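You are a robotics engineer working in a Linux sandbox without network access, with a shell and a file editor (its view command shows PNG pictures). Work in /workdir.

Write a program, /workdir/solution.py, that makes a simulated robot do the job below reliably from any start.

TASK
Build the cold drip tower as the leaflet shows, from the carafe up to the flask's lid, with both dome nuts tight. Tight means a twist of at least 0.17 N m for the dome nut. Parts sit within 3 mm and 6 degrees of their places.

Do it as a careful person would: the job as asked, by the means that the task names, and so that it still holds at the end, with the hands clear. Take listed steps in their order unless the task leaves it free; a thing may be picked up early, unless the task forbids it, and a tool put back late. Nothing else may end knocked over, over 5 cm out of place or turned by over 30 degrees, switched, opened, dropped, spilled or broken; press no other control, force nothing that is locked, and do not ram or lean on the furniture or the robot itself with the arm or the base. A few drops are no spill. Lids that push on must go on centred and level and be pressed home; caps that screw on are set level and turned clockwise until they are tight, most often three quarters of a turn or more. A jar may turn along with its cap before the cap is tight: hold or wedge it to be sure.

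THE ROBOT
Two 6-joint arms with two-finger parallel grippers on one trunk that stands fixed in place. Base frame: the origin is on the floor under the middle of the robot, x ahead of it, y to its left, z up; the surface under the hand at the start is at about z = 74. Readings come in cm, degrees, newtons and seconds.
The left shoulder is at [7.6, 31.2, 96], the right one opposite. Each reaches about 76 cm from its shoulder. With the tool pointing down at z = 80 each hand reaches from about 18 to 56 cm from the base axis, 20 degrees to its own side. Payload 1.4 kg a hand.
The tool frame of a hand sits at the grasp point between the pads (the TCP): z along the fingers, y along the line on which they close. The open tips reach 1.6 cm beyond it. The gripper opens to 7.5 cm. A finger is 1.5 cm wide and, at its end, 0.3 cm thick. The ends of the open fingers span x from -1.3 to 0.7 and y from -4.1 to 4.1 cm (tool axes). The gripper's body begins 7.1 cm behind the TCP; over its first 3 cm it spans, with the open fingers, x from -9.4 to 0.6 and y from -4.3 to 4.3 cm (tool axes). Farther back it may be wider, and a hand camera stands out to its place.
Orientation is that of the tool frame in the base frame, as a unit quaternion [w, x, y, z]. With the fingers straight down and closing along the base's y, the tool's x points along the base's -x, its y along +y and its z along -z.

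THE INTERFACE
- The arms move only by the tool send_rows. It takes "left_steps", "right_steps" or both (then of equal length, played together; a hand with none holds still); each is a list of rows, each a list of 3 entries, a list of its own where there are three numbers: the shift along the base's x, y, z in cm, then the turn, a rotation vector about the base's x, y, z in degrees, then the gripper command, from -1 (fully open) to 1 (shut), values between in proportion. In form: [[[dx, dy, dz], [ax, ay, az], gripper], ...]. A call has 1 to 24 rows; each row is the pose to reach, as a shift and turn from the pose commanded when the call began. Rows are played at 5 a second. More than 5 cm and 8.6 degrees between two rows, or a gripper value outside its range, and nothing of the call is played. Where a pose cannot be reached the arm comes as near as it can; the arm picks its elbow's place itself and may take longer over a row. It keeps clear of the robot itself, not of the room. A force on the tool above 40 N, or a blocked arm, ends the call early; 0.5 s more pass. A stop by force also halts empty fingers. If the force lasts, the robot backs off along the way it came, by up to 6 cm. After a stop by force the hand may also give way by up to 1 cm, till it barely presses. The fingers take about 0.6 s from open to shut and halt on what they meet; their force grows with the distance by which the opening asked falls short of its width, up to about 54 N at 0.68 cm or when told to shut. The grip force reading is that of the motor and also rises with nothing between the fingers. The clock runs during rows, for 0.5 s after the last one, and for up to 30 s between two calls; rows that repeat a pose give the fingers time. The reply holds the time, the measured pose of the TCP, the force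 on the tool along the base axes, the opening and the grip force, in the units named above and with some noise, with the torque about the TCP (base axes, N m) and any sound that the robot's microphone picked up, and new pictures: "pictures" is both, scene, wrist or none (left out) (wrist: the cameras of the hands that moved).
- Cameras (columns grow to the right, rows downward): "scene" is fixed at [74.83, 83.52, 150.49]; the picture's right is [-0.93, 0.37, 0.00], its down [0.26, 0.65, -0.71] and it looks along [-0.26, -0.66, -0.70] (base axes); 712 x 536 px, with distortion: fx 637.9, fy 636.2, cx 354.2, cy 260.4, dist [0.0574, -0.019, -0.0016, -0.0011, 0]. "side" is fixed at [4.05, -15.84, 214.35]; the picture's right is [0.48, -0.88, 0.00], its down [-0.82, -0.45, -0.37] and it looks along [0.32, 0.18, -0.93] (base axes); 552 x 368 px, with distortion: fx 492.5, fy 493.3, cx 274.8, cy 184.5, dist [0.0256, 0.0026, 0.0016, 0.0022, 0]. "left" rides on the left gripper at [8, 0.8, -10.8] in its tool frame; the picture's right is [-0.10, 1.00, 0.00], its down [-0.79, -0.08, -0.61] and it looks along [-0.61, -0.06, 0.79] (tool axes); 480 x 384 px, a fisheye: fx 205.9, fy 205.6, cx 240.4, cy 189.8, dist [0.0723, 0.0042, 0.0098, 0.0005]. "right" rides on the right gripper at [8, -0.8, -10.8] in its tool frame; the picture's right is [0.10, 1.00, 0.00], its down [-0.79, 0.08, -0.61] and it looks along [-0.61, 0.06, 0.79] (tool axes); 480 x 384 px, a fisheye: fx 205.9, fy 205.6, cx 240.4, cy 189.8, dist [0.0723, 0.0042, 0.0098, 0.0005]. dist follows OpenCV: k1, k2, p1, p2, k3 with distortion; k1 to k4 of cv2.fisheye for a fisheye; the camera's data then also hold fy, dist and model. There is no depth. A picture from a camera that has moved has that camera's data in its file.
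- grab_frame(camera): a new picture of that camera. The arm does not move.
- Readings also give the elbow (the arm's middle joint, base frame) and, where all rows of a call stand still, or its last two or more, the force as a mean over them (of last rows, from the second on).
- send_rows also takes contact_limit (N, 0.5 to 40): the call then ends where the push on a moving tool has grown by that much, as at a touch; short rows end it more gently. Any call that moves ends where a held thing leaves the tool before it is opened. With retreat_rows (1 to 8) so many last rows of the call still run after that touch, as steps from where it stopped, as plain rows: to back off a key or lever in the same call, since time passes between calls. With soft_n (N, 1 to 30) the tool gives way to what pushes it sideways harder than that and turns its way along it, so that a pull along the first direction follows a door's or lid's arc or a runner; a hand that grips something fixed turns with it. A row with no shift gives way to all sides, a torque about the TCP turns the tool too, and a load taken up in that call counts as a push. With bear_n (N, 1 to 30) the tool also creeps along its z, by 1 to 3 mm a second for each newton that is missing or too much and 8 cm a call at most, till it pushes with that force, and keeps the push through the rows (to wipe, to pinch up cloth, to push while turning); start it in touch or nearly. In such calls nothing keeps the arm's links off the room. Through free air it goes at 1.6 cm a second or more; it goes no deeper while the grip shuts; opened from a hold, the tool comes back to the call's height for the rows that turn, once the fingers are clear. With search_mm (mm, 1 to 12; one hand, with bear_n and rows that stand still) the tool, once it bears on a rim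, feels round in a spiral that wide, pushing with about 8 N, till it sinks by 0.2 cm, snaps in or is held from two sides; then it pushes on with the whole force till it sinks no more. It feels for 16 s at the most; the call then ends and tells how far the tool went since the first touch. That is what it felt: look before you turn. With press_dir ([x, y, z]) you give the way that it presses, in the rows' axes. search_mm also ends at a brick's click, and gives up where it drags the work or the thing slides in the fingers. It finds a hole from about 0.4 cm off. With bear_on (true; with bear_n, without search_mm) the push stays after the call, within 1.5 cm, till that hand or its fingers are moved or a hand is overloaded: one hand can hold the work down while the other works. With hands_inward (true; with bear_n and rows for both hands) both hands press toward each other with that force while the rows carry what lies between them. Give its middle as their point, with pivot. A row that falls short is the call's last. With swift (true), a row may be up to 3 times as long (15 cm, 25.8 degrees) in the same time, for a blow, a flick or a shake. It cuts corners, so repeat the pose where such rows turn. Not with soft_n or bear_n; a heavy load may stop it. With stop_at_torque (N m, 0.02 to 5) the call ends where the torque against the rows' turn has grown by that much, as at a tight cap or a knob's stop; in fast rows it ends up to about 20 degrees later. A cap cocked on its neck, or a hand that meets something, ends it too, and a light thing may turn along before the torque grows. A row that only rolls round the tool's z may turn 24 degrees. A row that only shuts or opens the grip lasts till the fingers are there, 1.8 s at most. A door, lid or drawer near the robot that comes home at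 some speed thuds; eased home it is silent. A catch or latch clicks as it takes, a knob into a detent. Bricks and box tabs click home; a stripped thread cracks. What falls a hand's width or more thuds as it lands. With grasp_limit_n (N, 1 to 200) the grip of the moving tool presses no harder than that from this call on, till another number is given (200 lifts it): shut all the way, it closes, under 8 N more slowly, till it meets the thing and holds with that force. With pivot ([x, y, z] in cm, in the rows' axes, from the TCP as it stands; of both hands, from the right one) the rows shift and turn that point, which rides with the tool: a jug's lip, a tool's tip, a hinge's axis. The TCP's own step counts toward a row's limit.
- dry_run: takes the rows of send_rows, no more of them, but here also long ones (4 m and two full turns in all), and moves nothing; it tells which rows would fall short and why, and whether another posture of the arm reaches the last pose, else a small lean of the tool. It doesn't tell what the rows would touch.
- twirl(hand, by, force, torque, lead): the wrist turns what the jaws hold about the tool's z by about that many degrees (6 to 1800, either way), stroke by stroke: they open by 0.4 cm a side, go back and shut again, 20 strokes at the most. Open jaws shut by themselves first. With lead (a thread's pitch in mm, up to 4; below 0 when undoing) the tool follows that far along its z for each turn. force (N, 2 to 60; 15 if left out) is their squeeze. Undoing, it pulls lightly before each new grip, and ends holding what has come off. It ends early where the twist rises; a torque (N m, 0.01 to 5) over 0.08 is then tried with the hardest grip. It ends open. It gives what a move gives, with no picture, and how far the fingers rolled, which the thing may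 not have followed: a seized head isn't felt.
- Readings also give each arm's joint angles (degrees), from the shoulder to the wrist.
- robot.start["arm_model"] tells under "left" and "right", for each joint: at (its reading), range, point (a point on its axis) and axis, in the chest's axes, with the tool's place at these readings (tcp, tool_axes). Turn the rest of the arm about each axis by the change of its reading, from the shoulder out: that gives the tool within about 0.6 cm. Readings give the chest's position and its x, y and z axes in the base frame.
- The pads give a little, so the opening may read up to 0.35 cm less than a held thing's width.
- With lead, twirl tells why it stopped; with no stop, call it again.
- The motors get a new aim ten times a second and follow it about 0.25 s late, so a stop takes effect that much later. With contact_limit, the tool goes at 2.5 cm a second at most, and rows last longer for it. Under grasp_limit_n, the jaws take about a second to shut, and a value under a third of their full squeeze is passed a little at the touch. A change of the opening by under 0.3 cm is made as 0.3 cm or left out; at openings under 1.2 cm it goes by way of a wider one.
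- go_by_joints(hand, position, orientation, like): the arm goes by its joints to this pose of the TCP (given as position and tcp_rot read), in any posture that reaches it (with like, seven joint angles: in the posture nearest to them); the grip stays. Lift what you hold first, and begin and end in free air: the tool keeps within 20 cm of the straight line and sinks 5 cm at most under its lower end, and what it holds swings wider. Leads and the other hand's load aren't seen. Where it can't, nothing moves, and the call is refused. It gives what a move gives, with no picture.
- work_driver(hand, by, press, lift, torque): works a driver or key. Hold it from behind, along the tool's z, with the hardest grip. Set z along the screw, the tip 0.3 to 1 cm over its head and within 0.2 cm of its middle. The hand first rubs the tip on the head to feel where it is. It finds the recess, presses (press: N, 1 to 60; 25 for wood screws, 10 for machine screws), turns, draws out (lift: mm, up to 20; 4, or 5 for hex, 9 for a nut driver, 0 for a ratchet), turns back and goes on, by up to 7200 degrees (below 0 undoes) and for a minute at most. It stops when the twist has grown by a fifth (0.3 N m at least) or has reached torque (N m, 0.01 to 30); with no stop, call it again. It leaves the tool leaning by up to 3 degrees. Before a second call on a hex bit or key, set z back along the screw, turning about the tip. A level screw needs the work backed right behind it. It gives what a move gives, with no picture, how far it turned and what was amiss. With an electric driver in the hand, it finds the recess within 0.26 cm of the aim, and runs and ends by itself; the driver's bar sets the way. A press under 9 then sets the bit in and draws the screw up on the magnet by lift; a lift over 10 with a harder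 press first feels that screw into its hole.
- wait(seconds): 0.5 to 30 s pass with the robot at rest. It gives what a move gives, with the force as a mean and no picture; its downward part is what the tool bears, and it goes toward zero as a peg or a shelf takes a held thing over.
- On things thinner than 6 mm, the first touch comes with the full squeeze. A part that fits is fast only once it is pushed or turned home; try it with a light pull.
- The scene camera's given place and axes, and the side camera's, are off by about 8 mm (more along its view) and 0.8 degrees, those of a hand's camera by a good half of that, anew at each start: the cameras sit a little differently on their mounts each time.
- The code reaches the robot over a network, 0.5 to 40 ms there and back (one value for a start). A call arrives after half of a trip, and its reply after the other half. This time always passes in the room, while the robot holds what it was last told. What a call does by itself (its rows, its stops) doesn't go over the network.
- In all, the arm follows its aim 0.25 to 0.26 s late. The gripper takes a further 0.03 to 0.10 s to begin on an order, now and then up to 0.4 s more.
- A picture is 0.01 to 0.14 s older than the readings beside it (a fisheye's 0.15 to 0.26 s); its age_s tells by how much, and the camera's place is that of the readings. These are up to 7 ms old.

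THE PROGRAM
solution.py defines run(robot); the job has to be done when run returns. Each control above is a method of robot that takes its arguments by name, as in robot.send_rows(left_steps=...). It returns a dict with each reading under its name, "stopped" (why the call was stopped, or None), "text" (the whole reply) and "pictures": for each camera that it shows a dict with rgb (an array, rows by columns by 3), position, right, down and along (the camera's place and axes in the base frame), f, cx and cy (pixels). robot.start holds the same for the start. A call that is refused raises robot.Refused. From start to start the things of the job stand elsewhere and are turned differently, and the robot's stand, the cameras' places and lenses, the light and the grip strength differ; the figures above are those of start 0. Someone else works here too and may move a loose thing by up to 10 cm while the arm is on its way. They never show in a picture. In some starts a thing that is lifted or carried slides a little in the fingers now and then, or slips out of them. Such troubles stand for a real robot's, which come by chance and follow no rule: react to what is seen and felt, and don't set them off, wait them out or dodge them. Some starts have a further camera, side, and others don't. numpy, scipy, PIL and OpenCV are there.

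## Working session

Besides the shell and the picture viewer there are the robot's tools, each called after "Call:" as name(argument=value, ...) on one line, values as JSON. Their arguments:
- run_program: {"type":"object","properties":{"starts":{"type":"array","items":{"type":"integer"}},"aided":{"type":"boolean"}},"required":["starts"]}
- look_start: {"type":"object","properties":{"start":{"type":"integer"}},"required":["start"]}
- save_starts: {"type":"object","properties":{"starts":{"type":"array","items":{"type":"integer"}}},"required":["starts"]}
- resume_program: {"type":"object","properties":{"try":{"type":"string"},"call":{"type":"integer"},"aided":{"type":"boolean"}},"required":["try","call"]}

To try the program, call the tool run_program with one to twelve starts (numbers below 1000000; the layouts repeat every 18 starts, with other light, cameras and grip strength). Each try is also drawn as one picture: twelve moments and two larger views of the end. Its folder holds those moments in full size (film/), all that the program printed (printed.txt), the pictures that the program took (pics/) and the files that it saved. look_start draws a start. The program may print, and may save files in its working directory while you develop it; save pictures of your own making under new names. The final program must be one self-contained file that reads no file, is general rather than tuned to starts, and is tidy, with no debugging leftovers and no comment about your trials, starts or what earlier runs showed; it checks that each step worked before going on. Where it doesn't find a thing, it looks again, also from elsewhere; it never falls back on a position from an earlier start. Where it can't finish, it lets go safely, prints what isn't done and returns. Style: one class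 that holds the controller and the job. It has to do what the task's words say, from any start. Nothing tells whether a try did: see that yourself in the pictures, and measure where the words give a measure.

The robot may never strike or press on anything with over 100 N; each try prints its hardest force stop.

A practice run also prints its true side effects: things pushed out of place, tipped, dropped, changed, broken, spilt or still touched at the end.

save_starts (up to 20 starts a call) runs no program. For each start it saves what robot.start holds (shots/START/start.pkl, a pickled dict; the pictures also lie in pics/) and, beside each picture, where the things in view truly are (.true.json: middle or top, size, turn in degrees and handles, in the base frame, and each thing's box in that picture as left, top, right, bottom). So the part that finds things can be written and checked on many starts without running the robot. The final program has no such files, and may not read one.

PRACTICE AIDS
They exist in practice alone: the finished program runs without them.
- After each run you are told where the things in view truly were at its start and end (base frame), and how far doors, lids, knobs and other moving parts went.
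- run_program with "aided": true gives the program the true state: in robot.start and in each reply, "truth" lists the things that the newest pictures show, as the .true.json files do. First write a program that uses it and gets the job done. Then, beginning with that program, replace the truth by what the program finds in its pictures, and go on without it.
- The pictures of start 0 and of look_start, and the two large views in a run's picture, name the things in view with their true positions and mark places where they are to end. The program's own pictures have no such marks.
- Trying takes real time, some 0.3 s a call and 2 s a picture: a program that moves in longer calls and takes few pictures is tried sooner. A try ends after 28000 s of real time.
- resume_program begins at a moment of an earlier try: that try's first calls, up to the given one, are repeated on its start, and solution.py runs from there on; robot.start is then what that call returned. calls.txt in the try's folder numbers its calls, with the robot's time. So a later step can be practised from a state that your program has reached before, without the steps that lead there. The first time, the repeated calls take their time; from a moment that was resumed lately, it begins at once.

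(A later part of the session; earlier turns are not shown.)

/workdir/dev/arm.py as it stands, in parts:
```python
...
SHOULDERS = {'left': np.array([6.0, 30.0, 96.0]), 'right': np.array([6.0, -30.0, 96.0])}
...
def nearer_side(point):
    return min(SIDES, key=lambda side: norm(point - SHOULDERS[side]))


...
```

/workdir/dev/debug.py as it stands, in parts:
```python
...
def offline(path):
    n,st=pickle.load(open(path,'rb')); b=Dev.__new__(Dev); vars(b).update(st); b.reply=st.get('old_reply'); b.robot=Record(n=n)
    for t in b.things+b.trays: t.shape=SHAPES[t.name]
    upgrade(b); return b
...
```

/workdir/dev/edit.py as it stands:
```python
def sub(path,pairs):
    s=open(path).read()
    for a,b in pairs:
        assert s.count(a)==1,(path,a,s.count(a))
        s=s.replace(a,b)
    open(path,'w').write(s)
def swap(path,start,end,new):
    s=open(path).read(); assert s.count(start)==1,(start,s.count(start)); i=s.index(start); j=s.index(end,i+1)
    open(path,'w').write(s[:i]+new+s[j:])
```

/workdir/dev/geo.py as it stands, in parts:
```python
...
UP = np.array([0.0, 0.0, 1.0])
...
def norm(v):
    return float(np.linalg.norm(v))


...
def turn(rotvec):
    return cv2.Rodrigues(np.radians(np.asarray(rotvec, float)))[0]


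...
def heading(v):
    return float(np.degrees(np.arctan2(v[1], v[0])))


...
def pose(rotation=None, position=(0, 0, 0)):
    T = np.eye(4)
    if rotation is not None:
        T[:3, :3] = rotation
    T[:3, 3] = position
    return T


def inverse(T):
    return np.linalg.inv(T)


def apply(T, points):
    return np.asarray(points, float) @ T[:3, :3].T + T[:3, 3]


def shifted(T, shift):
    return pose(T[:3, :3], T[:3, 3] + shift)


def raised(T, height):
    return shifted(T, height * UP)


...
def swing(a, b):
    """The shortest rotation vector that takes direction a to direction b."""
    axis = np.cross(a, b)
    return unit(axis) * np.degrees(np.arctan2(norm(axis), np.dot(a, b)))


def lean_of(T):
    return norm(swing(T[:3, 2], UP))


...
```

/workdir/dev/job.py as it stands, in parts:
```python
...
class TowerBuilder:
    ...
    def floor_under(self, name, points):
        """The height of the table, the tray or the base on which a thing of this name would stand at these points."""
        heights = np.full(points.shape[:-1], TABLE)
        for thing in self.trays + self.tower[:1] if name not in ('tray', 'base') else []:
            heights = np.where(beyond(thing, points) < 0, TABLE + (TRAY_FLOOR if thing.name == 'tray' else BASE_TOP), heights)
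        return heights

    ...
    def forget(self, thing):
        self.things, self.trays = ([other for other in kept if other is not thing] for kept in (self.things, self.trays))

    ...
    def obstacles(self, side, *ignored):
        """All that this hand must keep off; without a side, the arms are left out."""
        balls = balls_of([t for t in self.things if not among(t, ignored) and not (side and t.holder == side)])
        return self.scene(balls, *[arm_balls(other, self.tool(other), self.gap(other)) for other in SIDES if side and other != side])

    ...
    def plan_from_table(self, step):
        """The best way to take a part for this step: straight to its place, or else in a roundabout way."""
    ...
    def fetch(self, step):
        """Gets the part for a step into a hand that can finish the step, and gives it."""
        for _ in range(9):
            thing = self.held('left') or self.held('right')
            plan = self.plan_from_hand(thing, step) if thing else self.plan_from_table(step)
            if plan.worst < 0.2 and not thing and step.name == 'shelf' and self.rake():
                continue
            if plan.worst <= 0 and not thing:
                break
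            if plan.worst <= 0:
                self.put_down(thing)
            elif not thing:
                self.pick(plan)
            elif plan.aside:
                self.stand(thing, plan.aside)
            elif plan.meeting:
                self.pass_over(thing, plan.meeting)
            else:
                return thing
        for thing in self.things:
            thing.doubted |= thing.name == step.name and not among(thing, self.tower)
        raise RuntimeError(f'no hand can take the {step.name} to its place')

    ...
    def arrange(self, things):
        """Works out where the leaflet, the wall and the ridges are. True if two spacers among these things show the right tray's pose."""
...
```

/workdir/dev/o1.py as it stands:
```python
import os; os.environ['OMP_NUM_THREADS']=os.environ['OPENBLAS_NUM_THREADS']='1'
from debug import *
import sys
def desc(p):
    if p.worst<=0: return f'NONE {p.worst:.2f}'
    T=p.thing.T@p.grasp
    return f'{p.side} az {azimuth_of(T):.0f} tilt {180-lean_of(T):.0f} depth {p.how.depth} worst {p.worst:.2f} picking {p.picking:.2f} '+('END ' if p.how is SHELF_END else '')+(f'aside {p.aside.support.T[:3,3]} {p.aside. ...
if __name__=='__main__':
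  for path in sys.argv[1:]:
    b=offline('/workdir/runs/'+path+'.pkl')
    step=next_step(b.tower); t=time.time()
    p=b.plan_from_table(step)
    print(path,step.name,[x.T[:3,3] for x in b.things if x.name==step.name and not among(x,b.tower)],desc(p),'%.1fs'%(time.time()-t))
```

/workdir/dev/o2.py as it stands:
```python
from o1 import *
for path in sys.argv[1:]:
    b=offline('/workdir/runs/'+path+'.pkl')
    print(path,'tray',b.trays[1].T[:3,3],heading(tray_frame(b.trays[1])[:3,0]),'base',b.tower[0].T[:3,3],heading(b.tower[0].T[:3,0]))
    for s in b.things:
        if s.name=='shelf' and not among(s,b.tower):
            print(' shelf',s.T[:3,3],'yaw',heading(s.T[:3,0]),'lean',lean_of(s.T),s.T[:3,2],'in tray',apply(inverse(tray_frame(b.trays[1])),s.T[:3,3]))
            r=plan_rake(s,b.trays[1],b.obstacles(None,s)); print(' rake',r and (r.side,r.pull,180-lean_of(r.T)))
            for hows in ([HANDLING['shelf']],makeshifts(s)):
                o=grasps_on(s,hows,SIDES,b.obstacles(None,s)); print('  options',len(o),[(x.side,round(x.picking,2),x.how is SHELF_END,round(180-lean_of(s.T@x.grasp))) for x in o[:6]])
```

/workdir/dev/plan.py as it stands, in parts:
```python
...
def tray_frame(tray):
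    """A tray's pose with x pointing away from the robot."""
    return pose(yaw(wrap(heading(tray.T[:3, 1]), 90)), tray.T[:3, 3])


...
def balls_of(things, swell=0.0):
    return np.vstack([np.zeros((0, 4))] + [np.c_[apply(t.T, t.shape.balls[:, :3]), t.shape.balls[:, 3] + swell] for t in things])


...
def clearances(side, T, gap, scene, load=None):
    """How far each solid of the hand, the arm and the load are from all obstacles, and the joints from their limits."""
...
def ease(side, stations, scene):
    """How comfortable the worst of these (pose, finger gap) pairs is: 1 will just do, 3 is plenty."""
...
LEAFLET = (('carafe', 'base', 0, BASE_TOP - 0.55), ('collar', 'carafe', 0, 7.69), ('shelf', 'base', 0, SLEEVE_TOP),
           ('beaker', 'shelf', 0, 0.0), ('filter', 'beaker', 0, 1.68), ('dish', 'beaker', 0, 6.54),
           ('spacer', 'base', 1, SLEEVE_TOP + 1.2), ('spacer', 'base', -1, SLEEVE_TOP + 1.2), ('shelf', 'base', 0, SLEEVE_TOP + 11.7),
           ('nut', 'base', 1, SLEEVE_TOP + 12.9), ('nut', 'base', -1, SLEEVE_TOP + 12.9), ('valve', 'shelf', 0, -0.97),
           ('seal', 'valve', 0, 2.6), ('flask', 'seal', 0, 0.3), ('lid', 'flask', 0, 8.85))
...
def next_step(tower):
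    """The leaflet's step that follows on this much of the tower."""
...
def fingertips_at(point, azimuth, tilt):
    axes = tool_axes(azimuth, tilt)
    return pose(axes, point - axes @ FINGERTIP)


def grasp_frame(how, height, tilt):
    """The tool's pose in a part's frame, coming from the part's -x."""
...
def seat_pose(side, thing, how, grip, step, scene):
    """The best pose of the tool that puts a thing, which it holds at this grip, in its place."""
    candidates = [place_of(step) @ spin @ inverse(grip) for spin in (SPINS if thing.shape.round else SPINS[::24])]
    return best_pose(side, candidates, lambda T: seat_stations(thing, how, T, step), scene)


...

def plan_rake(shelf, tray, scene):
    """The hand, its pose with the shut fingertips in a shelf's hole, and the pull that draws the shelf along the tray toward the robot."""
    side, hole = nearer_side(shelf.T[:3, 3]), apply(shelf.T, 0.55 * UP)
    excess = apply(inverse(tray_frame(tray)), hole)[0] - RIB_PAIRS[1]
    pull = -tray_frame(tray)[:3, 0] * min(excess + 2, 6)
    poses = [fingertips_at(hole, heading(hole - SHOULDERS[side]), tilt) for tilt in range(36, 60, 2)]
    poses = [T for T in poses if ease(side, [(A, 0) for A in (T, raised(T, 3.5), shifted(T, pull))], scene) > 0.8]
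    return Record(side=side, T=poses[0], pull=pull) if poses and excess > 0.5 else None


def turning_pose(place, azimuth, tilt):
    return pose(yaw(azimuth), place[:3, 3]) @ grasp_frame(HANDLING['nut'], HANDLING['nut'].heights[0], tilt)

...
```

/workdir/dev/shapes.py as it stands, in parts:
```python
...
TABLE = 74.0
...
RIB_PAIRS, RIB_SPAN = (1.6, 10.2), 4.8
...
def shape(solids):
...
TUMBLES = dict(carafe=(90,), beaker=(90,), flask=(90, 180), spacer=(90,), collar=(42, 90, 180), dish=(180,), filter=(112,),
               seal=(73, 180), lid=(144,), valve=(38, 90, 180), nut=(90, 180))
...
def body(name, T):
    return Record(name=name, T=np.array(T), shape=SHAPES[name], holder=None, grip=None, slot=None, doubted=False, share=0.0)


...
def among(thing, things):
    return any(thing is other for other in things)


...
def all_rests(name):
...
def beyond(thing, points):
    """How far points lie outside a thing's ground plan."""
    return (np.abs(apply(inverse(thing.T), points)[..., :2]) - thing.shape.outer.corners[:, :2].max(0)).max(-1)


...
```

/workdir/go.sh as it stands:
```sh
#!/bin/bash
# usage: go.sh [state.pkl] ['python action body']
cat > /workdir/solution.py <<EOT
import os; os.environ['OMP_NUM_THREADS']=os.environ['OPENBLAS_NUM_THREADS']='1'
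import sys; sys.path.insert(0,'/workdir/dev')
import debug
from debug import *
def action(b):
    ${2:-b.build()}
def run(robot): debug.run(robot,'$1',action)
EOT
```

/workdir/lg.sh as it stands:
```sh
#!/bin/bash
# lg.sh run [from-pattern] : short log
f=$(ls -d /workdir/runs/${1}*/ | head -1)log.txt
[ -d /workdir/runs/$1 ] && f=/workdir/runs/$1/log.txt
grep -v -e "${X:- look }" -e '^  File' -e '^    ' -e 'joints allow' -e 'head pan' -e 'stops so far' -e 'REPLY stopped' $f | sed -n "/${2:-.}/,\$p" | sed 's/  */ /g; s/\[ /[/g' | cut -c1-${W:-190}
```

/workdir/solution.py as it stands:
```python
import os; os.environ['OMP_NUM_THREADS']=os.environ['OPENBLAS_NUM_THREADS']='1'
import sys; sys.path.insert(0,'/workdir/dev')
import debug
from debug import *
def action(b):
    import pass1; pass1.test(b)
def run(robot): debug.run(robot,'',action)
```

```bash
cd /workdir/dev; python3 o1.py 051_start49/state_t2; cat > o3.py <<'EOF'
from o1 import *
b=offline('/workdir/runs/051_start49/state_8.pkl')
s=[s for s in b.things if s.name=='shelf' and not among(s,b.tower)][0]
scene=b.obstacles(None,s)
side='right'; hole=apply(s.T,0.55*UP); tray=b.trays[1]
excess = apply(inverse(tray_frame(tray)), hole)[0] - RIB_PAIRS[1]
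pull = -tray_frame(tray)[:3, 0] * min(excess + 2, 6)
print(nearer_side(s.T[:3,3]),hole,excess)
for side in SIDES:
  for tilt in range(44,70,3):
    T=fingertips_at(hole, heading(hole - SHOULDERS[side]), tilt)
    g,m=clearances(side,T,0,scene)
    print(side,tilt,[round(ease(side,[(A,0)],scene),2) for A in (T, raised(T, 3.5), shifted(T, pull))],g,m)
step=next_step(b.tower)
for side in SIDES:
  for tilt in (27,30,33,36,39,42):
    how=HANDLING['shelf']
    print(side,tilt,[round(seat_pose(side,s,how,inverse(sp@grasp_frame(how,-.65,tilt)),step,scene)[0],1) for sp in SPINS[:24:2]])
for side in SIDES:
  for tilt in SHELF_END.tilts:
    how=SHELF_END
    print('END',side,tilt,[round(seat_pose(side,s,how,inverse(sp@grasp_frame(how,.1,tilt)),step,scene)[0],1) for sp in SPINS[:1]])
EOF
python3 o3.py
```

```text
051_start49/state_t2 shelf [array([ 65.13, -15.91,  75.16])] right az 10 tilt 32 depth None worst 0.40 picking 0.40  1.2s
right [70.98 -2.92 75.46] 5.430146360500476
left 44 [np.float64(-60.0), np.float64(-60.0), np.float64(-1.22)] [-9. -9. -9. -9. -9. -9. -9. -9. -9. -9. -9. -9. -9.] -90.0
left 47 [np.float64(-60.0), np.float64(-60.0), np.float64(-1.24)] [-9. -9. -9. -9. -9. -9. -9. -9. -9. -9. -9. -9. -9.] -90.0
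left 50 [np.float64(-60.0), np.float64(-60.0), np.float64(-1.48)] [-9. -9. -9. -9. -9. -9. -9. -9. -9. -9. -9. -9. -9.] -90.0
left 53 [np.float64(-60.0), np.float64(-60.0), np.float64(-1.84)] [-9. -9. -9. -9. -9. -9. -9. -9. -9. -9. -9. -9. -9.] -90.0
left 56 [np.float64(-60.0), np.float64(-60.0), np.float64(-2.35)] [-9. -9. -9. -9. -9. -9. -9. -9. -9. -9. -9. -9. -9.] -90.0
left 59 [np.float64(-3.22), np.float64(-2.01), np.float64(-2.77)] [ 1.06  1.06  2.45  2.4   2.83  3.59  2.99  3.5   5.6   0.9  -0.9  -3.86  9.  ] 1.2602072173121144
left 62 [np.float64(-3.11), np.float64(-2.27), np.float64(-3.36)] [ 1.06  1.06  2.35  2.35  2.63  3.46  2.83  3.24  5.34  0.17 -1.63 -3.73  9.  ] 3.7821949181359003
left 65 [np.float64(-2.61), np.float64(-2.49), np.float64(-3.44)] [ 1.06  1.06  2.22  2.22  2.43  3.41  2.67  3.01  5.07 -0.56 -2.34 -3.09  9.  ] 6.017282718103168
left 68 [np.float64(-3.39), np.float64(-2.22), np.float64(-3.67)] [ 1.06  1.06  2.09  2.09  2.22  3.34  2.43  2.84  4.79 -1.29 -3.05 -3.7   9.  ] 7.97123325583533
right 44 [np.float64(-60.0), np.float64(-60.0), np.float64(0.88)] [-9. -9. -9. -9. -9. -9. -9. -9. -9. -9. -9. -9. -9.] -90.0
right 47 [np.float64(-60.0), np.float64(-60.0), np.float64(0.41)] [-9. -9. -9. -9. -9. -9. -9. -9. -9. -9. -9. -9. -9.] -90.0
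right 50 [np.float64(-60.0), np.float64(-60.0), np.float64(0.41)] [-9. -9. -9. -9. -9. -9. -9. -9. -9. -9. -9. -9. -9.] -90.0
right 53 [np.float64(0.63), 2.31, np.float64(0.31)] [1.06 1.06 1.7  1.72 3.1  3.1  3.28 3.93 6.03 2.19 0.56 8.31 9.  ] 7.041068343882813
right 56 [np.float64(-0.19), np.float64(2.49), np.float64(-0.19)] [ 1.06  1.06  1.63  1.63  2.93  2.93  3.1   3.64  5.74  1.63 -0.17  7.84  9.  ] 9.888973026735982
right 59 [np.float64(-1.0), np.float64(2.16), np.float64(-1.0)] [ 1.06  1.06  1.55  1.55  2.77  2.77  2.9   3.33  5.43  0.9  -0.9   7.43  9.  ] 12.530920035408506
right 62 [np.float64(-1.81), np.float64(1.84), np.float64(-1.81)] [ 1.06  1.06  1.47  1.47  2.62  2.62  2.7   3.07  5.12  0.17 -1.63  6.86  9.  ] 14.939939642770419
right 65 [np.float64(-2.61), np.float64(1.28), np.float64(-2.61)] [ 1.06  1.06  1.39  1.39  2.47  2.47  2.48  2.95  4.87 -0.56 -2.34  5.95  9.  ] 17.094236383024942
right 68 [np.float64(-3.39), np.float64(0.5), np.float64(-3.39)] [ 1.06  1.06  1.31  1.31  2.31  2.31  2.3   2.77  4.69 -1.29 -3.05  5.04  9.  ] 18.974205128165863
left 27 [-9.0, np.float64(2.5), np.float64(2.7), np.float64(2.8), np.float64(3.0), np.float64(2.8), np.float64(2.7), np.float64(2.5), np.float64(1.1), -9.0, -9.0, -9.0]
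left 30 [-9.0, np.float64(2.5), np.float64(2.7), np.float64(2.8), np.float64(3.0), np.float64(2.8), np.float64(2.7), np.float64(2.5), np.float64(1.3), -9.0, -9.0, -9.0]
left 33 [-9.0, np.float64(2.5), np.float64(2.7), np.float64(2.8), np.float64(3.0), np.float64(2.8), np.float64(2.7), np.float64(2.5), np.float64(1.7), -9.0, -9.0, -9.0]
left 36 [-9.0, np.float64(2.5), np.float64(2.7), np.float64(2.8), np.float64(3.0), np.float64(2.8), np.float64(2.7), np.float64(2.5), np.float64(2.3), -9.0, -9.0, -9.0]
left 39 [-9.0, np.float64(2.5), np.float64(2.7), np.float64(2.8), np.float64(3.0), np.float64(2.8), np.float64(2.7), np.float64(2.5), np.float64(2.3), -9.0, -9.0, -9.0]
left 42 [-9.0, np.float64(2.5), np.float64(2.7), np.float64(2.7), np.float64(3.0), np.float64(2.8), np.float64(2.7), np.float64(2.5), np.float64(2.3), -9.0, -9.0, -9.0]
right 27 [-9.0, -9.0, -9.0, -9.0, -9.0, -9.0, -9.0, -9.0, -9.0, -9.0, -9.0, -9.0]
right 30 [-9.0, -9.0, -9.0, -9.0, -9.0, -9.0, -9.0, -9.0, -9.0, -9.0, -9.0, -9.0]
right 33 [-9.0, -9.0, -9.0, -9.0, -9.0, -9.0, -9.0, -9.0, -9.0, -9.0, -9.0, -9.0]
right 36 [-9.0, -9.0, -9.0, -9.0, -9.0, -9.0, -9.0, -9.0, -9.0, -9.0, -9.0, -9.0]
right 39 [-9.0, -9.0, -9.0, -9.0, -9.0, -9.0, -9.0, -9.0, np.float64(1.8), np.float64(2.3), np.float64(1.8), -9.0]
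right 42 [-9.0, -9.0, -9.0, -9.0, -9.0, -9.0, -9.0, np.float64(1.6), np.float64(2.8), np.float64(3.0), np.float64(2.8), np.float64(1.6)]
END left 30 [-9.0]
END left 38 [-9.0]
END left 20 [-9.0]
END left 46 [-9.0]
END left 52 [-9.0]
END left 58 [-9.0]
END left 10 [-9.0]
END right 30 [-9.0]
END right 38 [np.float64(1.2)]
END right 20 [-9.0]
END right 46 [np.float64(2.4)]
END right 52 [np.float64(2.4)]
END right 58 [np.float64(2.4)]
END right 10 [-9.0]
```

```bash
cd /workdir/dev; python3 - <<'EOF'
from o1 import *
b=offline('/workdir/runs/051_start49/state_8.pkl')
for t in b.things: print(t.name,t.T[:3,3])
EOF
sed -n '/^def plan_rake/,/^def turning/p' plan_051.py; python3 show.py 051_start49 all 0 $(grep -A3 "saved 8" ../runs/051_start49/log.txt | grep -o 'f[0-9]* look' | head -1 | tr -dc 0-9); grep -A14 "saved 8" ../runs/051_start49/log.txt | cut -c1-200
```

```text
flask [61.65 33.05 74.29]
beaker [44.94  9.35 87.45]
carafe [44.87  9.28 75.59]
dish [44.91  9.47 94.1 ]
collar [44.91  9.24 83.33]
filter [44.87  9.41 89.18]
seal [43.02 46.59 74.42]
lid [42.79 37.6  74.4 ]
shelf [70.96 -2.97 74.91]
spacer [44.84 17.01 88.71]
spacer [45.06  1.51 88.69]
valve [ 47.19 -16.58  74.34]
nut [43.58 -9.27 74.42]
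nut [ 43.28 -24.44  74.38]
base [44.83  9.33 74.06]
shelf [44.88  9.39 87.5 ]
def plan_rake(shelf, spots, scene):
    """The hand, its pose with the shut fingertips in a shelf's hole, and the pull that draws the shelf toward the nearest spot."""
    side, hole = nearer_side(shelf.T[:3, 3]), apply(shelf.T, 0.55 * UP)
    pull = min(((spot[:3, 3] - hole) * [1, 1, 0] for spot in spots), key=norm, default=np.zeros(3))
    pull = unit(pull) * min(norm(pull) + 1.5, 8) * (pull[0] < -1.5)
    poses = [fingertips_at(hole, heading(hole - SHOULDERS[side]), tilt) for tilt in range(36, 60, 2)]
    poses = [T for T in poses if ease(side, [(A, 0) for A in (T, raised(T, 3.5), shifted(T, pull))], scene) > 0.8]
    return Record(side=side, T=poses[0], pull=pull) if poses and pull.any() else None


def turning_pose(place, azimuth, tilt):
[433 579s] == saved 8
[433 579s] RAKE
[437 589s]   f205 look r flas:0.84/1.0/27 shel:0.83/0.8/291 err[-0.    0.28 -0.19] lean 6.4/6
[440 596s] FIND AGAIN shelf [68.28 -9.44 74.92]
[443 599s]   f206 look r spac:1.00/0.8/18 base:0.99/0.8/55 shel:0.86/0.8/31 beak:0.96/0.9/10 
[443 599s] TRUTH elsewhere shelf [69.7, -7.6, 75.9] tilt 9 yaw 67.0
[443 599s] raked True
[443 599s] RAKE
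[445 603s]   f207 look r flas:-? shel:0.83/0.8/290 err[ 0.13  0.26 -0.25] lean 8.7/9
[449 611s] FIND AGAIN shelf [ 66.66 -13.66  75.06]
[452 614s]   f208 look r spac:1.00/0.8/30 base:0.98/0.9/63 shel:0.95/0.9/30 beak:0.92/0.8/11 
[452 614s] raked True
[452 614s] RAKE
[454 624s]   f209 look r flas:-? shel:0.83/1.0/270 err[ 0.19  0.24 -0.24] lean 3.3/4
[457 631s] FIND AGAIN shelf [ 64.49 -18.32  75.26]
```

View /workdir/v/s.png

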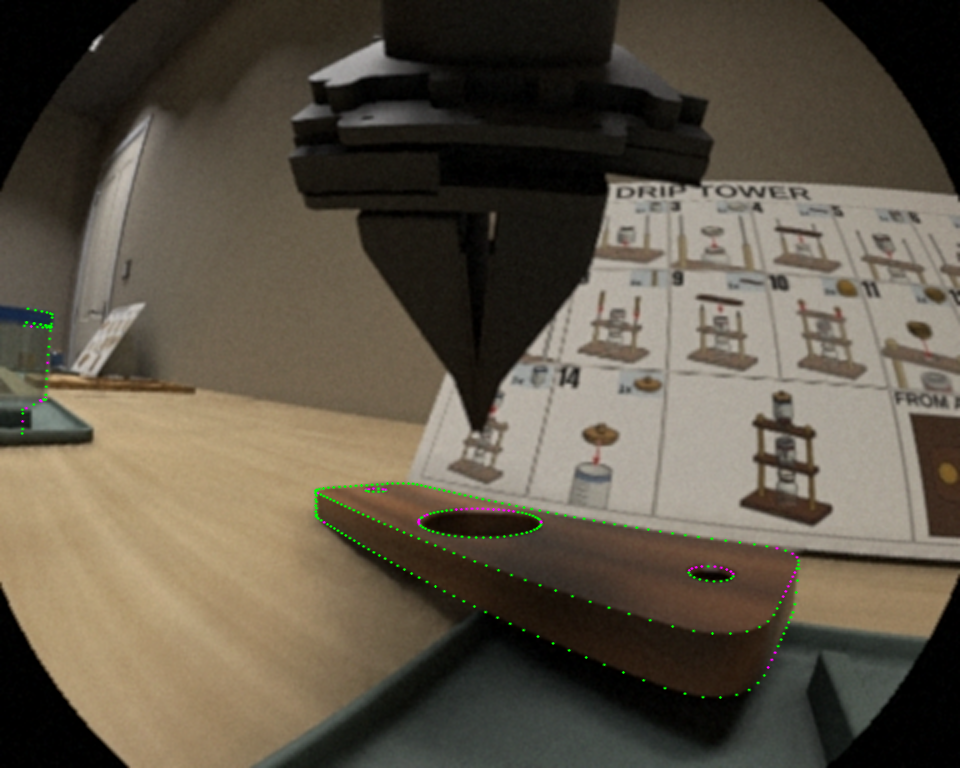

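```bash
cd /workdir; for f in $(grep -l "raked True" runs/*/log.txt); do echo "== $f"; grep -E -A7 "RAKE" $f | grep -E "RAKE|raked True|FIND AGAIN|TRUTH|pick|STAND|TROUBLE|seat" | head -12 | cut -c1-150; done 2>/dev/null | head -90
```

```text
== runs/051_start39/log.txt
[367 472s] RAKE
[373 485s] FIND AGAIN shelf [ 63.09 -31.57  75.26]
[376 488s] raked True
[376 488s] pick shelf right az -2 tilt 28 worst 0.8 [ 65.31 -32.63  75.59]
== runs/051_start42/log.txt
[365 477s] RAKE
[373 491s] FIND AGAIN shelf [ 60.43 -20.    75.41]
[376 494s] raked True
[376 494s] pick shelf right az 45 tilt 33 worst 0.8 [ 61.25 -20.22  75.67]
== runs/051_start49/log.txt
[119 180s] RAKE
[119 180s] pick shelf right az -4 tilt 33 worst 0.4 [ 56.25 -22.21  75.36]
[433 579s] RAKE
[440 596s] FIND AGAIN shelf [68.28 -9.44 74.92]
[443 599s] TRUTH elsewhere shelf [69.7, -7.6, 75.9] tilt 9 yaw 67.0
[443 599s] raked True
[443 599s] RAKE
[449 611s] FIND AGAIN shelf [ 66.66 -13.66  75.06]
[452 614s] raked True
[452 614s] RAKE
[457 631s] FIND AGAIN shelf [ 64.49 -18.32  75.26]
[460 634s] TRUTH elsewhere shelf [65.2, -16.1, 75.9] tilt 9 yaw 79.0
```

```bash
cd /workdir/dev; cat > o4.py <<'EOF'
from o1 import *
b=offline('/workdir/runs/051_start49/state_8.pkl')
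s=[s for s in b.things if s.name=='shelf' and not among(s,b.tower)][0]
F=tray_frame(b.trays[1]); step=next_step(b.tower)
for x,y,a,z,tx in ((10,15,70,.9,0),(10,15,100,.9,0),(7,15,100,.9,0),(10,9.5,80,1.2,0),(8,9.5,80,1.2,0),(8,9.5,100,1.2,0),(6,9.5,100,1.2,0),(6,9.5,120,1.0,0),(10,0,90,1.55,0),(12,2,80,1.2,9)):
    s.T=F@pose(turn([0,tx,0])@yaw(a),[x,y,z]); t=time.time()
    p=b.plan_from_table(step); print(x,y,a,s.T[:3,3],desc(p),'%.1fs'%(time.time()-t))
EOF
python3 o4.py
```

```text
10 15 70 [65.35 -2.9  74.91] right az 67 tilt 38 depth None worst 0.40 picking 1.51 END aside [ 56.16 -17.43  75.56] (0,) 16.2s
10 15 100 [65.35 -2.9  74.91] NONE -9.00 0.3s
7 15 100 [62.35 -2.74 74.91] right az 37 tilt 39 depth None worst 0.38 picking 0.38  0.4s
10 9.5 80 [65.05 -8.39 75.21] right az 9 tilt 39 depth None worst 0.40 picking 0.40  21.2s
8 9.5 80 [63.06 -8.29 75.21] right az 9 tilt 39 depth None worst 0.40 picking 0.40  22.3s
8 9.5 100 [63.06 -8.29 75.21] right az 29 tilt 39 depth None worst 0.40 picking 0.40  12.8s
6 9.5 100 [61.06 -8.18 75.21] right az 44 tilt 39 depth None worst 0.40 picking 0.40  12.8s
6 9.5 120 [61.06 -8.18 75.01] right az 49 tilt 39 depth None worst 0.40 picking 0.40  13.3s
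10 0 90 [ 64.55 -17.88  75.56] right az 19 tilt 39 depth None worst 0.40 picking 0.40  12.9s
12 2 80 [ 66.65 -15.99  75.21] NONE -9.00 0.1s
```

```bash
cd /workdir/dev; python3 - <<'EOF'
from edit import *
swap('plan.py','def plan_rake(','def turning_pose',
'''def plan_rake(shelf, tray, scene):
    """The hand, its pose with the shut fingertips in a shelf's hole, and the pull that draws the hole nearer, between the ribs or beside them."""
    side, hole = nearer_side(shelf.T[:3, 3]), apply(shelf.T, 0.55 * UP)
    x, y, _ = apply(inverse(tray_frame(tray)), hole)
    pull = tray_frame(tray)[:3, :3] @ [min(RIB_PAIRS[1] - 1.5 - x, -3.5), 2 * RIB_SPAN * np.sign(y) * (abs(y) > 8.5) - y, 0]
    pull *= min(8 / norm(pull), 1)
    poses = [fingertips_at(hole, heading(hole - SHOULDERS[side]), tilt) for tilt in range(36, 60)]
    scores = [min(ease(side, [(A, 0) for A in (T, raised(T, 3.5), shifted(T, pull))], scene), 1) for T in poses]
    return Record(side=side, T=poses[np.argmax(scores)], pull=pull) if max(scores) > 0.3 and x > RIB_PAIRS[1] - 4 else None


''')
EOF
cat >> o2.py <<'EOF'
EOF
python3 - <<'EOF'
from o1 import *
for path in ('051_start49/state_8','051_start61/state_8','051_start39/state_8','051_start42/state_8'):
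    b=offline('/workdir/runs/'+path+'.pkl')
    if '61' in path: b.trays[1].T[:2,3]=[55.2,-23.2]; b.arrange([])
    s=[s for s in b.things if s.name=='shelf' and not among(s,b.tower)][0]
    print(path,desc(b.plan_from_table(next_step(b.tower))))
    r=plan_rake(s,b.trays[1],b.obstacles(None,s)); print(' rake',apply(inverse(tray_frame(b.trays[1])),s.T[:3,3]),r and (r.side,r.pull,180-lean_of(r.T)))
EOF
```

```text
051_start49/state_8 NONE -9.00
 rake [15.61 15.23  0.91] ('right', array([-6.45, -4.74,  0.  ]), 53.000000000159005)
051_start61/state_8 NONE -9.00
 rake [14.18  4.43  1.29] ('right', array([-5.78, -4.15,  0.  ]), 41.000000000211855)
051_start39/state_8 NONE -9.00
 rake [18.25 -7.34  1.22] ('right', array([-6.37,  4.84,  0.  ]), 36.000000000244995)
051_start42/state_8 right az 8 tilt 30 depth None worst 0.27 picking 0.27 
 rake [13.97 -0.2   1.44] ('right', array([-5.29,  0.87,  0.  ]), 36.00000000024497)
```

```bash
cd /workdir/dev; python3 - <<'EOF'
from edit import *
sub('job.py',[("if plan.worst < 0.2 and not thing and step.name == 'shelf'","if plan.worst < 0.35 and not thing and step.name == 'shelf'")])
EOF
cat > o5.py <<'EOF'
from o1 import *
rng=np.random.default_rng(int(sys.argv[2]))
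run=sys.argv[1]
for k,(name,*_) in enumerate(LEAFLET):
    if name=='shelf' or k in (7,10): continue
    if len(sys.argv)>3 and name not in sys.argv[3:]: continue
    for tilt in TUMBLES[name]:
      for rep in range(2):
        b=offline(f'/workdir/runs/{run}/state_{k}.pkl')
        step=next_step(b.tower)
        spare=[t for t in b.things if t.name==name and not among(t,b.tower)]
        thing=spare[0]
        for t in spare[1:]: b.forget(t)
        rests=[r for r in all_rests(name) if abs(lean_of(r)-tilt)<1]
        for _ in range(200):
            p=thing.T[:3,3]+rng.uniform(0,1)*(b.tower[0].T[:3,3]-thing.T[:3,3])+rng.normal(0,4,3); p[2]=TABLE
            p[2]=b.floor_under(name,p)
            new=body(name,shifted(rests[rng.integers(len(rests))],p))
            pts=apply(new.T,new.shape.balls[:,:3])
            if cdist(pts,balls_of([t for t in b.things if t is not thing])[:,:3]).min()>1.0 and cdist(pts,b.ridges[:,:3]).min()>.3 and p[0]>26 and beyond(b.tower[0],p)>3: break
        thing.T=new.T; t=time.time()
        plan=b.plan_from_table(step)
        print(name,tilt,p,'%.0f'%heading(new.T[:3,2]),desc(plan),'%.1fs'%(time.time()-t),flush=True)
EOF
(timeout 560 python3 o5.py 051_start42 1 > /tmp/a1.txt 2>&1 &) ; timeout 560 python3 o5.py 051_start53 2 > /tmp/a2.txt 2>&1; cat /tmp/a1.txt; echo; cat /tmp/a2.txt
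```

```text
carafe 90 [56.88 51.26 74.4 ] 160 left az -20 tilt 52 depth 0.7 worst 0.92 picking 0.98 aside [54.   8.5 74. ] (0,) 3.5s
carafe 90 [45.6  24.75 74.  ] 0 left az 0 tilt 29 depth 0.7 worst 0.80 picking 1.35 meet [ 31.48  15.79 106.72] lean 34 4.9s
collar 42 [54.87 22.59 74.  ] -30 left az -24 tilt 11 depth 0.3 worst 0.60 picking 0.60 aside [46.5 49.  74.4] (0,) 4.5s
collar 42 [47.59 46.36 74.4 ] 140 left az -46 tilt 40 depth 0.7 worst 1.40 picking 1.40 aside [54.  17.5 74. ] (0,) 1.6s

carafe 90 [57.39 10.91 74.  ] -50 left az -50 tilt 42 depth 0.7 worst 0.80 picking 1.23 meet [ 26.96 -17.34  86.38] lean 68 4.0s
carafe 90 [72.6  41.52 74.  ] 50 left az 50 tilt 45 depth 0.3 worst 0.60 picking 0.60 meet [ 26.96 -17.34  86.38] lean 68 1.9s
collar 42 [52.85 31.75 74.4 ] 110 left az 110 tilt 5 depth 0.7 worst 1.40 picking 1.40 aside [58.5  2.5 74. ] (0,) 1.5s
collar 42 [45.25 15.07 74.4 ] 110 left az -70 tilt 25 depth 1.2 worst 1.69 picking 1.69 aside [51.  34.  74.4] (0,) 1.9s
collar 90 [54.83 30.41 74.4 ] -90 left az -90 tilt 41 depth 0.7 worst 0.80 picking 1.40 meet [ 31.85 -15.72  92.22] lean 69 3.0s
collar 90 [45.88 14.23 74.4 ] 40 left az 40 tilt 29 depth 0.7 worst 0.80 picking 1.40 meet [31.14 -7.07 93.42] lean 57 3.6s
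Traceback (most recent call last):
  File "/workdir/dev/o5.py", line 18, in <module>
    new=body(name,shifted(rests[rng.integers(len(rests))],p))
                                ~~~~~~~~~~~~^^^^^^^^^^^^
  File "numpy/random/_generator.pyx", line 677, in numpy.random._generator.Generator.integers
  File "numpy/random/_bounded_integers.pyx", line 1334, in numpy.random._bounded_integers._rand_int64
ValueError: high <= 0
```

```bash
cd /workdir/dev; python3 - <<'EOF'
from edit import *
sub('geo.py',[("    return norm(swing(T[:3, 2], UP))","    return float(np.degrees(np.arctan2(norm(T[:2, 2]), T[2, 2])))")])
EOF
sed -i 's/r.mount//' o5.py
(timeout 560 python3 o5.py 051_start42 1 > /tmp/a1.txt 2>&1 &) ; timeout 560 python3 o5.py 051_start53 2 > /tmp/a2.txt 2>&1; sleep 20; tail -n +5 /tmp/a1.txt; echo; tail -n +7 /tmp/a2.txt
```

```text
collar 90 [50.68 46.91 74.4 ] 170 left az -10 tilt 52 depth 0.7 worst 0.81 picking 0.98 aside [46.5 49.  74.4] (0,) 10.6s
collar 90 [51.91 44.19 74.4 ] -140 NONE -9.00 6.3s
collar 180 [50.84 45.5  74.4 ] 0 NONE -9.00 9.6s
collar 180 [44.83 50.47 74.4 ] 0 NONE -9.00 9.9s
beaker 90 [52.4 22.2 74. ] -80 left az -80 tilt 25 depth 0.7 worst 0.80 picking 1.40 meet [27.16  2.27 93.39] lean 52 4.1s
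beaker 90 [60.08 44.56 74.4 ] -120 left az 60 tilt 45 depth 0.7 worst 0.96 picking 1.06 aside [54.   8.5 74. ] (0,) 7.8s
filter 112 [49.01 41.38 74.4 ] -30 left az -30 tilt 25 depth 1.2 worst 0.80 picking 2.40 meet [ 33.12  11.3  112.66] lean 76 4.5s
filter 112 [45.49 37.85 74.4 ] -50 left az -44 tilt 28 depth 0.7 worst 0.80 picking 1.40 meet [ 33.12  11.3  112.66] lean 76 4.5s
dish 180 [44.94 26.09 74.  ] 0 NONE -9.00 0.8s
dish 180 [50.67 24.18 74.  ] 0 NONE -9.00 0.7s
spacer 90 [43.2  -9.63 74.4 ] 110 right az 110 tilt 25 depth 0.3 worst 0.60 picking 0.60 meet [ 54.88  -3.77 108.28] lean 56 9.2s
spacer 90 [43.36 -8.47 74.4 ] -50 NONE -9.00 0.8s
nut 90 [42.57 -3.99 74.  ] -20 NONE -9.00 2.2s
nut 90 [ 37.85 -14.36  74.4 ] -120 right az 60 tilt 5 depth 0.3 worst 0.36 picking 0.60 meet [ 30.91  -0.87 105.39] lean 52 6.2s
nut 180 [41.55 -5.9  74.4 ] 0 NONE -9.00 13.0s
nut 180 [41.76 -8.01 74.4 ] 0 NONE -9.00 12.5s
valve 38 [ 50.14 -13.95  74.4 ] 110 right az 110 tilt 10 depth 1.2 worst 2.00 picking 2.00 aside [ 44.07 -17.64  74.36] (0,) 1.3s
valve 38 [ 38.91 -10.48  74.4 ] -20 right az -20 tilt 10 depth 1.2 worst 2.29 picking 2.40 aside [ 44.07 -17.64  74.36] (0,) 1.1s
valve 90 [ 40.28 -12.06  74.4 ] 90 right az 90 tilt 40 depth 0.7 worst 0.80 picking 1.40 meet [ 44.95  -5.01 109.8 ] lean 40 3.6s
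valve 90 [ 47.7  -10.41  74.4 ] -70 right az 110 tilt 5 depth 1.2 worst 0.80 picking 2.04 meet [ 32.11  -2.12 104.1 ] lean 53 5.2s
valve 180 [46.13 -4.07 74.  ] 0 right az 45 tilt 10 depth 0.3 worst 0.60 picking 0.60 meet [ 35.64  -1.81 113.89] lean 82 4.3s
valve 180 [ 41.63 -11.66  74.4 ] 0 right az 30 tilt 5 depth 0.7 worst 0.80 picking 1.40 meet [ 32.38  -1.72 118.43] lean 67 4.9s
seal 73 [37.51 29.3  74.4 ] 50 left az 48 tilt 41 depth 0.7 worst 0.61 picking 1.07 meet [ 51.56 -12.89 112.67] lean 36 7.1s
seal 73 [43.23 30.68 74.4 ] 10 left az 10 tilt 40 depth 0.3 worst 0.60 picking 0.60 meet [ 31.7   14.81 108.26] lean 35 6.7s
seal 180 [43.67 40.52 74.4 ] 0 left az 15 tilt 5 depth 1.2 worst 0.80 picking 2.35 meet [ 35.    11.55 114.07] lean 87 5.4s
seal 180 [46.91 41.84 74.4 ] 0 left az 15 tilt 5 depth 1.2 worst 0.80 picking 2.35 meet [ 35.    11.55 114.07] lean 87 5.5s
flask 90 [54.71 21.36 74.  ] -130 left az 50 tilt 16 depth 0.7 worst 0.80 picking 1.07 meet [ 43.99  15.62 112.88] lean 46 3.1s
flask 90 [49.89 26.47 74.  ] 70 left az 70 tilt 26 depth 0.3 worst 0.60 picking 0.60 meet [29.24 -3.89 91.06] lean 57 2.9s
flask 180 [52.26 24.72 74.  ] 0 NONE -9.00 12.5s

collar 180 [54.58 34.31 74.4 ] 0 NONE -9.00 9.4s
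collar 180 [52.14 35.34 74.4 ] 0 left az 30 tilt 25 depth 0.3 worst 0.60 picking 0.60 meet [ 51.01  -3.31 119.59] lean 89 4.9s
beaker 90 [59.01  8.68 74.  ] 160 left az -20 tilt 40 depth 0.3 worst 0.60 picking 0.60 aside [51.  34.  74.4] (0,) 2.1s
beaker 90 [58.71 26.43 74.4 ] -80 left az -80 tilt 40 depth 1.2 worst 0.80 picking 1.20 meet [ 26.83 -17.    86.23] lean 68 3.4s
filter 112 [45.85 13.23 74.4 ] -20 left az -14 tilt 28 depth 0.7 worst 0.80 picking 1.40 meet [ 40.96   9.35 109.74] lean 75 4.4s
filter 112 [44.81 14.52 74.4 ] -150 left az 33 tilt 8 depth 0.7 worst 0.80 picking 1.31 meet [37.36 25.89 98.27] lean 68 3.5s
dish 180 [56.68 -1.96 74.  ] 0 NONE -9.00 0.6s
dish 180 [54.47 16.42 74.4 ] 0 left az -112 tilt 5 depth 0.3 worst 0.60 picking 0.60 meet [ 34.39   7.68 110.97] lean 95 3.6s
spacer 90 [ 49.5  -23.64  74.4 ] 40 right az 40 tilt 25 depth 0.3 worst 0.60 picking 0.60 meet [ 38.75  -4.95 106.5 ] lean 61 10.0s
spacer 90 [ 43.14 -20.32  74.4 ] -170 right az 10 tilt 25 depth 0.3 worst 0.60 picking 0.60 meet [ 37.56 -28.45  90.09] lean 71 6.4s
nut 90 [ 38.58 -24.38  74.  ] 40 NONE -9.00 1.6s
nut 90 [ 48.02 -21.87  74.4 ] 40 right az 40 tilt 40 depth 0.3 worst 0.53 picking 0.60 meet [33.59 15.83 97.16] lean 45 4.9s
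nut 180 [ 43.58 -26.21  74.4 ] 0 right az 8 tilt 10 depth 0.7 worst 0.80 picking 1.40 meet [ 36.38 -13.46 120.7 ] lean 92 9.0s
nut 180 [ 45.15 -25.32  74.4 ] 0 right az 8 tilt 10 depth 0.7 worst 0.80 picking 1.40 meet [ 36.38 -13.46 120.7 ] lean 92 9.1s
valve 38 [ 52.4 -35.3  74.4] 80 right az -94 tilt 25 depth 1.2 worst 1.71 picking 1.71 aside [ 46.63 -33.09  74.36] (0,) 1.0s
valve 38 [ 35.5 -22.1  74. ] 50 right az 50 tilt 10 depth 1.2 worst 2.36 picking 2.40 aside [ 46.63 -33.09  74.36] (0,) 1.0s
valve 90 [ 45.49 -23.39  74.4 ] -130 right az 50 tilt 9 depth 0.7 worst 0.80 picking 1.40 meet [ 46.97 -16.57 119.83] lean 64 3.2s
valve 90 [ 55.76 -19.87  74.  ] -30 right az -30 tilt 40 depth 1.2 worst 0.80 picking 1.10 meet [32.72 14.56 95.67] lean 46 2.6s
valve 180 [ 39.56 -28.65  74.4 ] 0 right az 22 tilt 5 depth 0.7 worst 0.80 picking 1.40 meet [ 31.78   4.5  115.96] lean 68 4.1s
valve 180 [ 48.93 -19.17  74.  ] 0 right az 22 tilt 10 depth 0.3 worst 0.60 picking 0.60 meet [ 36.01  -8.99 116.75] lean 78 4.2s
seal 73 [49.05 25.39 74.4 ] -140 left az 40 tilt 40 depth 0.7 worst 1.01 picking 1.40 aside [45.  31.  74.4] (0,) 9.0s
seal 73 [42.89 32.26 74.4 ] -70 left az -70 tilt 40 depth 0.7 worst 0.80 picking 1.40 meet [30.86 -6.55 93.04] lean 56 4.6s
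seal 180 [43.94 28.25 74.4 ] 0 left az 0 tilt 5 depth 1.2 worst 0.80 picking 2.33 meet [ 42.27   4.   112.51] lean 85 5.5s
seal 180 [47.35 12.37 74.4 ] 0 left az -105 tilt 40 depth 0.7 worst 0.80 picking 1.17 meet [ 48.45   8.73 117.27] lean 82 4.7s
flask 90 [56.01  0.75 74.  ] 50 NONE -9.00 0.4s
flask 90 [52.74 15.75 74.4 ] 80 left az -100 tilt 10 depth 0.7 worst 0.73 picking 1.01 meet [42.58 29.62 98.93] lean 49 3.6s
flask 180 [56.45  6.35 74.  ] 0 NONE -9.00 11.5s
flask 180 [61.46 12.66 74.4 ] 0 NONE -9.00 11.4s
lid 144 [41.84 12.77 74.4 ] -90 left az -84 tilt 40 depth 0.7 worst 0.80 picking 1.40 meet [ 48.82  -0.6  119.23] lean 84 4.2s
lid 144 [45.19 24.23 74.4 ] 10 left az 10 tilt 10 depth 1.2 worst 0.80 picking 2.40 meet [ 39.55   5.38 118.98] lean 73 4.8s
```

```bash
cd /workdir; ./go.sh /workdir/runs/051_start50/state_t1.pkl 'b.persist(b.add_part,next_step(b.tower)); b.persist(b.add_part,next_step(b.tower))'; grep -n "saved t1" runs/051_start50/log.txt; grep -n "saved t3" runs/051_start45/log.txt
```

```text
28:[25 79s] == saved t1
584:[743 1064s] == saved t3
```

Call:
resume_program(try="051_start50", call=25, aided=true)

```text
start 50: the program ran to its end; ended at 1602 s after 460 calls; force stops 0; side effects: none; picture: runs/053_start50/film.png
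truly, at the start (base frame, cm): drip tower base middle [35.1, 12.2, 87.8], turned 151.0 degrees; small carafe middle [43.0, 52.1, 78.7], turned -87.0 degrees; drip collar middle [35.5, 51.0, 75.5], turned 103.0 degrees; tower shelf middle [37.5, -3.6, 75.4], turned 0.0 degrees; tower shelf middle [36.5, -18.8, 76.2], turned -90.0 degrees; spacer tube middle [29.3, -8.8, 79.6], turned -90.0 degrees; spacer tube middle [29.3, -28.8, 79.6], turned -90.0 degrees; grounds beaker middle [43.3, 43.6, 78.0], turned -87.0 degrees; stem filter middle [33.9, 43.1, 76.7], turned -87.0 degrees; spreader dish middle [34.2, 34.7, 75.2], turned -87.0 degrees; drip valve middle [27.8, -18.8, 76.4], turned -90.0 degrees; flask seal middle [24.2, 47.2, 75.5], turned -87.0 degrees; water flask middle [43.7, 35.1, 79.1], turned -87.0 degrees; flask lid middle [24.6, 38.2, 75.9], turned -87.0 degrees; dome nut middle [23.6, -11.3, 75.6], turned 90.0 degrees; dome nut middle [23.6, -26.3, 75.6], turned 90.0 degrees
truly, at the end (base frame, cm): drip tower base middle [35.1, 12.2, 87.8], turned 151.0 degrees; small carafe middle [37.5, 41.1, 77.3], turned -14.0 degrees; drip collar middle [35.5, 51.0, 75.5], turned 103.0 degrees; tower shelf middle [37.5, -3.6, 75.4], turned 0.0 degrees; tower shelf middle [36.5, -18.8, 76.2], turned -90.0 degrees; spacer tube middle [29.3, -8.8, 79.6], turned -90.0 degrees; spacer tube middle [29.3, -28.8, 79.6], turned -90.0 degrees; grounds beaker middle [43.4, 43.5, 78.0], turned -91.0 degrees; stem filter middle [33.8, 43.2, 76.7], turned -88.0 degrees; spreader dish middle [35.3, 32.1, 75.7], turned -36.0 degrees; drip valve middle [27.8, -18.8, 76.4], turned -90.0 degrees; flask seal middle [24.2, 47.2, 75.5], turned -87.0 degrees; water flask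 middle [43.7, 35.1, 79.1], turned -89.0 degrees; flask lid middle [24.6, 38.2, 75.9], turned -87.0 degrees; dome nut middle [23.6, -11.3, 75.6], turned 90.0 degrees; dome nut middle [23.6, -26.3, 75.6], turned 90.0 degrees
RuntimeError(RuntimeError('no hand can take the carafe to its place')) at part 1
parts 0 wall 1943 cpu 855
```

```bash
cd /workdir; W=220 ./lg.sh 053_start50 | head -50; grep -c . runs/053_start50/log.txt
```

```text
[25 79s] LOST carafe [36.98 32.51 90.52] gap 3.28
[26 81s] FIND AGAIN carafe [36.98 32.51 74.4 ]
[28 82s] TRUTH elsewhere carafe [37.5, 41.1, 77.3] tilt 90 yaw -14.0
[28 82s] TRUTH elsewhere dish [35.3, 32.1, 75.7] tilt 12 yaw -36.0
[28 82s] f10 find l ['flask', 'beaker', 'carafe'] flas:0.92/0.8/101 beak:0.94/0.8/85 flask err[0.27 0.03 -0. ] lean 0.1/0 | beaker err[0.48 0.18 -0.13] lean 0.6/0
[28 82s] f10 find l ['dish', 'filter'] dish:0.91/1.0/78 filt:0.88/1.0/60 dish err[0.38 0.1 -0.13] lean 12.4/12 | filter err[0.2 0.08 0.18] lean 0.3/0
[30 91s] f11 find l ['flask', 'beaker', 'carafe'] flas:0.93/0.7/86 beak:0.88/0.7/68 flask err[0.22 0.04 0.02] lean 0.1/0 | beaker err[0.26 0.08 -0.03] lean 0.3/0
[32 101s] f12 find l ['flask', 'beaker', 'carafe'] flas:0.93/0.7/82 beak:0.83/0.6/78 flask err[0.23 0.02 0.03] lean 0.4/0 | beaker err[0.39 0.12 -0.12] lean 0.4/0
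[34 111s] f13 find r ['carafe'] cara:0.52/0.9/35? 
[36 117s] f14 find l ['flask', 'carafe'] flas:0.90/0.7/74 flask err[0.3 0.12 -0.01] lean 0.3/0
[38 127s] f15 find l ['flask', 'beaker', 'carafe'] flas:0.92/0.7/86 beak:0.86/0.7/70 cara:0.62/0.9/62 flask err[0.27 0.12 -0.03] lean 0.5/0 | beaker err[0.42 0.21 -0.15] lean 0.5/0 | carafe err[-17.94 -1.4 0.63] lean 78.
[38 127s] FIND AGAIN dish [35.57 32.05 74.86]
[40 138s] FIND AGAIN filter [34.07 43.38 74.44]
[42 140s] FIND AGAIN carafe [23.75 39.7 77.07]
[44 142s] f18 find l ['flask', 'beaker', 'carafe'] flas:0.91/0.7/80 beak:0.86/0.7/78 flask err[0.2 0.07 0.05] lean 0.4/0 | beaker err[0.36 0.18 -0.09] lean 0.6/0
[46 152s] f19 find r ['carafe'] 
[48 158s] f20 find l ['flask', 'carafe'] flas:0.91/0.7/74 flask err[0.27 0.18 -0.01] lean 0.4/0
[50 169s] f21 find l ['flask', 'beaker', 'carafe'] flas:0.91/0.7/100 beak:0.85/0.7/81 flask err[0.27 0.13 0.03] lean 0.2/0 | beaker err[0.34 0.19 -0.08] lean 0.1/0
[52 180s] f22 find r ['carafe'] cara:0.61/1.0/51 carafe err[-17.52 -67.54 0.82] lean 75.9/90
[52 180s] FIND AGAIN flask [43.99 35.24 74.38]
[54 185s] FIND AGAIN carafe [24.14 -26.52 77.08]
[56 188s] f24 find l ['flask', 'beaker', 'carafe'] flas:0.92/0.7/82 beak:0.84/0.6/78 flask err[0.28 0.1 0.03] lean 0.2/0 | beaker err[0.37 0.21 -0.08] lean 0.4/0
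[58 199s] f25 find r ['carafe'] cara:0.58/0.9/41 carafe err[-18.08 -44.6 -0.05] lean 85.2/90
[58 199s] FIND AGAIN flask [43.98 35.18 74.38]
[60 203s] FIND AGAIN carafe [23.68 -3.58 76.89]
[62 207s] f27 find r ['carafe'] 
[64 210s] f28 find r ['carafe'] 
[66 214s] f29 find l ['flask', 'beaker', 'carafe'] flas:0.92/0.7/82 beak:0.84/0.7/78 flask err[0.23 0.1 0.06] lean 0.4/0 | beaker err[0.37 0.21 -0.08] lean 0.4/0
[68 225s] f30 find r ['carafe'] cara:0.59/0.9/35 carafe err[-18.06 -32.55 -0.14] lean 86.2/90
[68 225s] FIND AGAIN flask [43.91 35.18 74.41]
[70 230s] FIND AGAIN carafe [23.71 8.46 76.88]
[73 239s] f32 find l ['carafe'] 
[75 242s] f33 find l ['carafe'] 
[77 249s] f34 find l ['flask', 'beaker', 'carafe'] flas:0.92/0.7/79 beak:0.82/0.6/78 flask err[0.24 0.11 0.04] lean 0.1/0 | beaker err[0.34 0.21 -0.08] lean 0.4/0
[79 259s] f35 find r ['carafe'] 
[81 265s] f36 find l ['flask', 'carafe'] flas:0.87/0.7/74 flask err[0.26 0.2 0.01] lean 0.5/0
[83 275s] f37 find l ['flask', 'beaker', 'carafe'] flas:0.89/0.7/99 beak:0.90/0.7/78 cara:0.66/0.8/67 flask err[0.26 0.16 0.01] lean 0.0/0 | beaker err[0.34 0.24 -0.1 ] lean 0.2/0 | carafe err[-17.99 -2.65 0.86] lean 73.
[83 275s] pick carafe left az -0 tilt 5 worst 0.8 [23.6 38.42 76.91]
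[85 295s] TROUBLE RuntimeError('the carafe is not where it was') close_on:572 < pick:595 < fetch:698 < add_part:933 < persist:1031
[85 295s] == saved t2
[85 295s] FIND AGAIN flask [43.95 35.26 74.36]
[88 300s] FIND AGAIN carafe [23.59 38.42 76.92]
[90 304s] f40 find l ['flask', 'beaker', 'carafe'] flas:0.93/0.7/82 beak:0.84/0.6/78 flask err[0.2 0.13 0.06] lean 0.2/0 | beaker err[0.33 0.24 -0.09] lean 0.6/0
[92 315s] f41 find r ['carafe'] 
[94 321s] f42 find l ['flask', 'carafe'] flas:0.89/0.7/74 flask err[0.23 0.19 0.03] lean 0.4/0
[96 331s] f43 find l ['flask', 'beaker', 'carafe'] flas:0.91/0.7/99 beak:0.85/0.7/81 cara:0.67/0.7/54 flask err[0.24 0.18 0.02] lean 0.2/0 | beaker err[0.32 0.24 -0.09] lean 0.0/0 | carafe err[-19.8 7.77 -0.47] lean 89.6
[96 331s] FIND AGAIN flask [43.93 35.29 74.37]
[98 344s] FIND AGAIN carafe [21.63 50.57 76.8 ]
[100 350s] f45 find l ['carafe'] 
[103 354s] f46 find l ['carafe'] 
492
```

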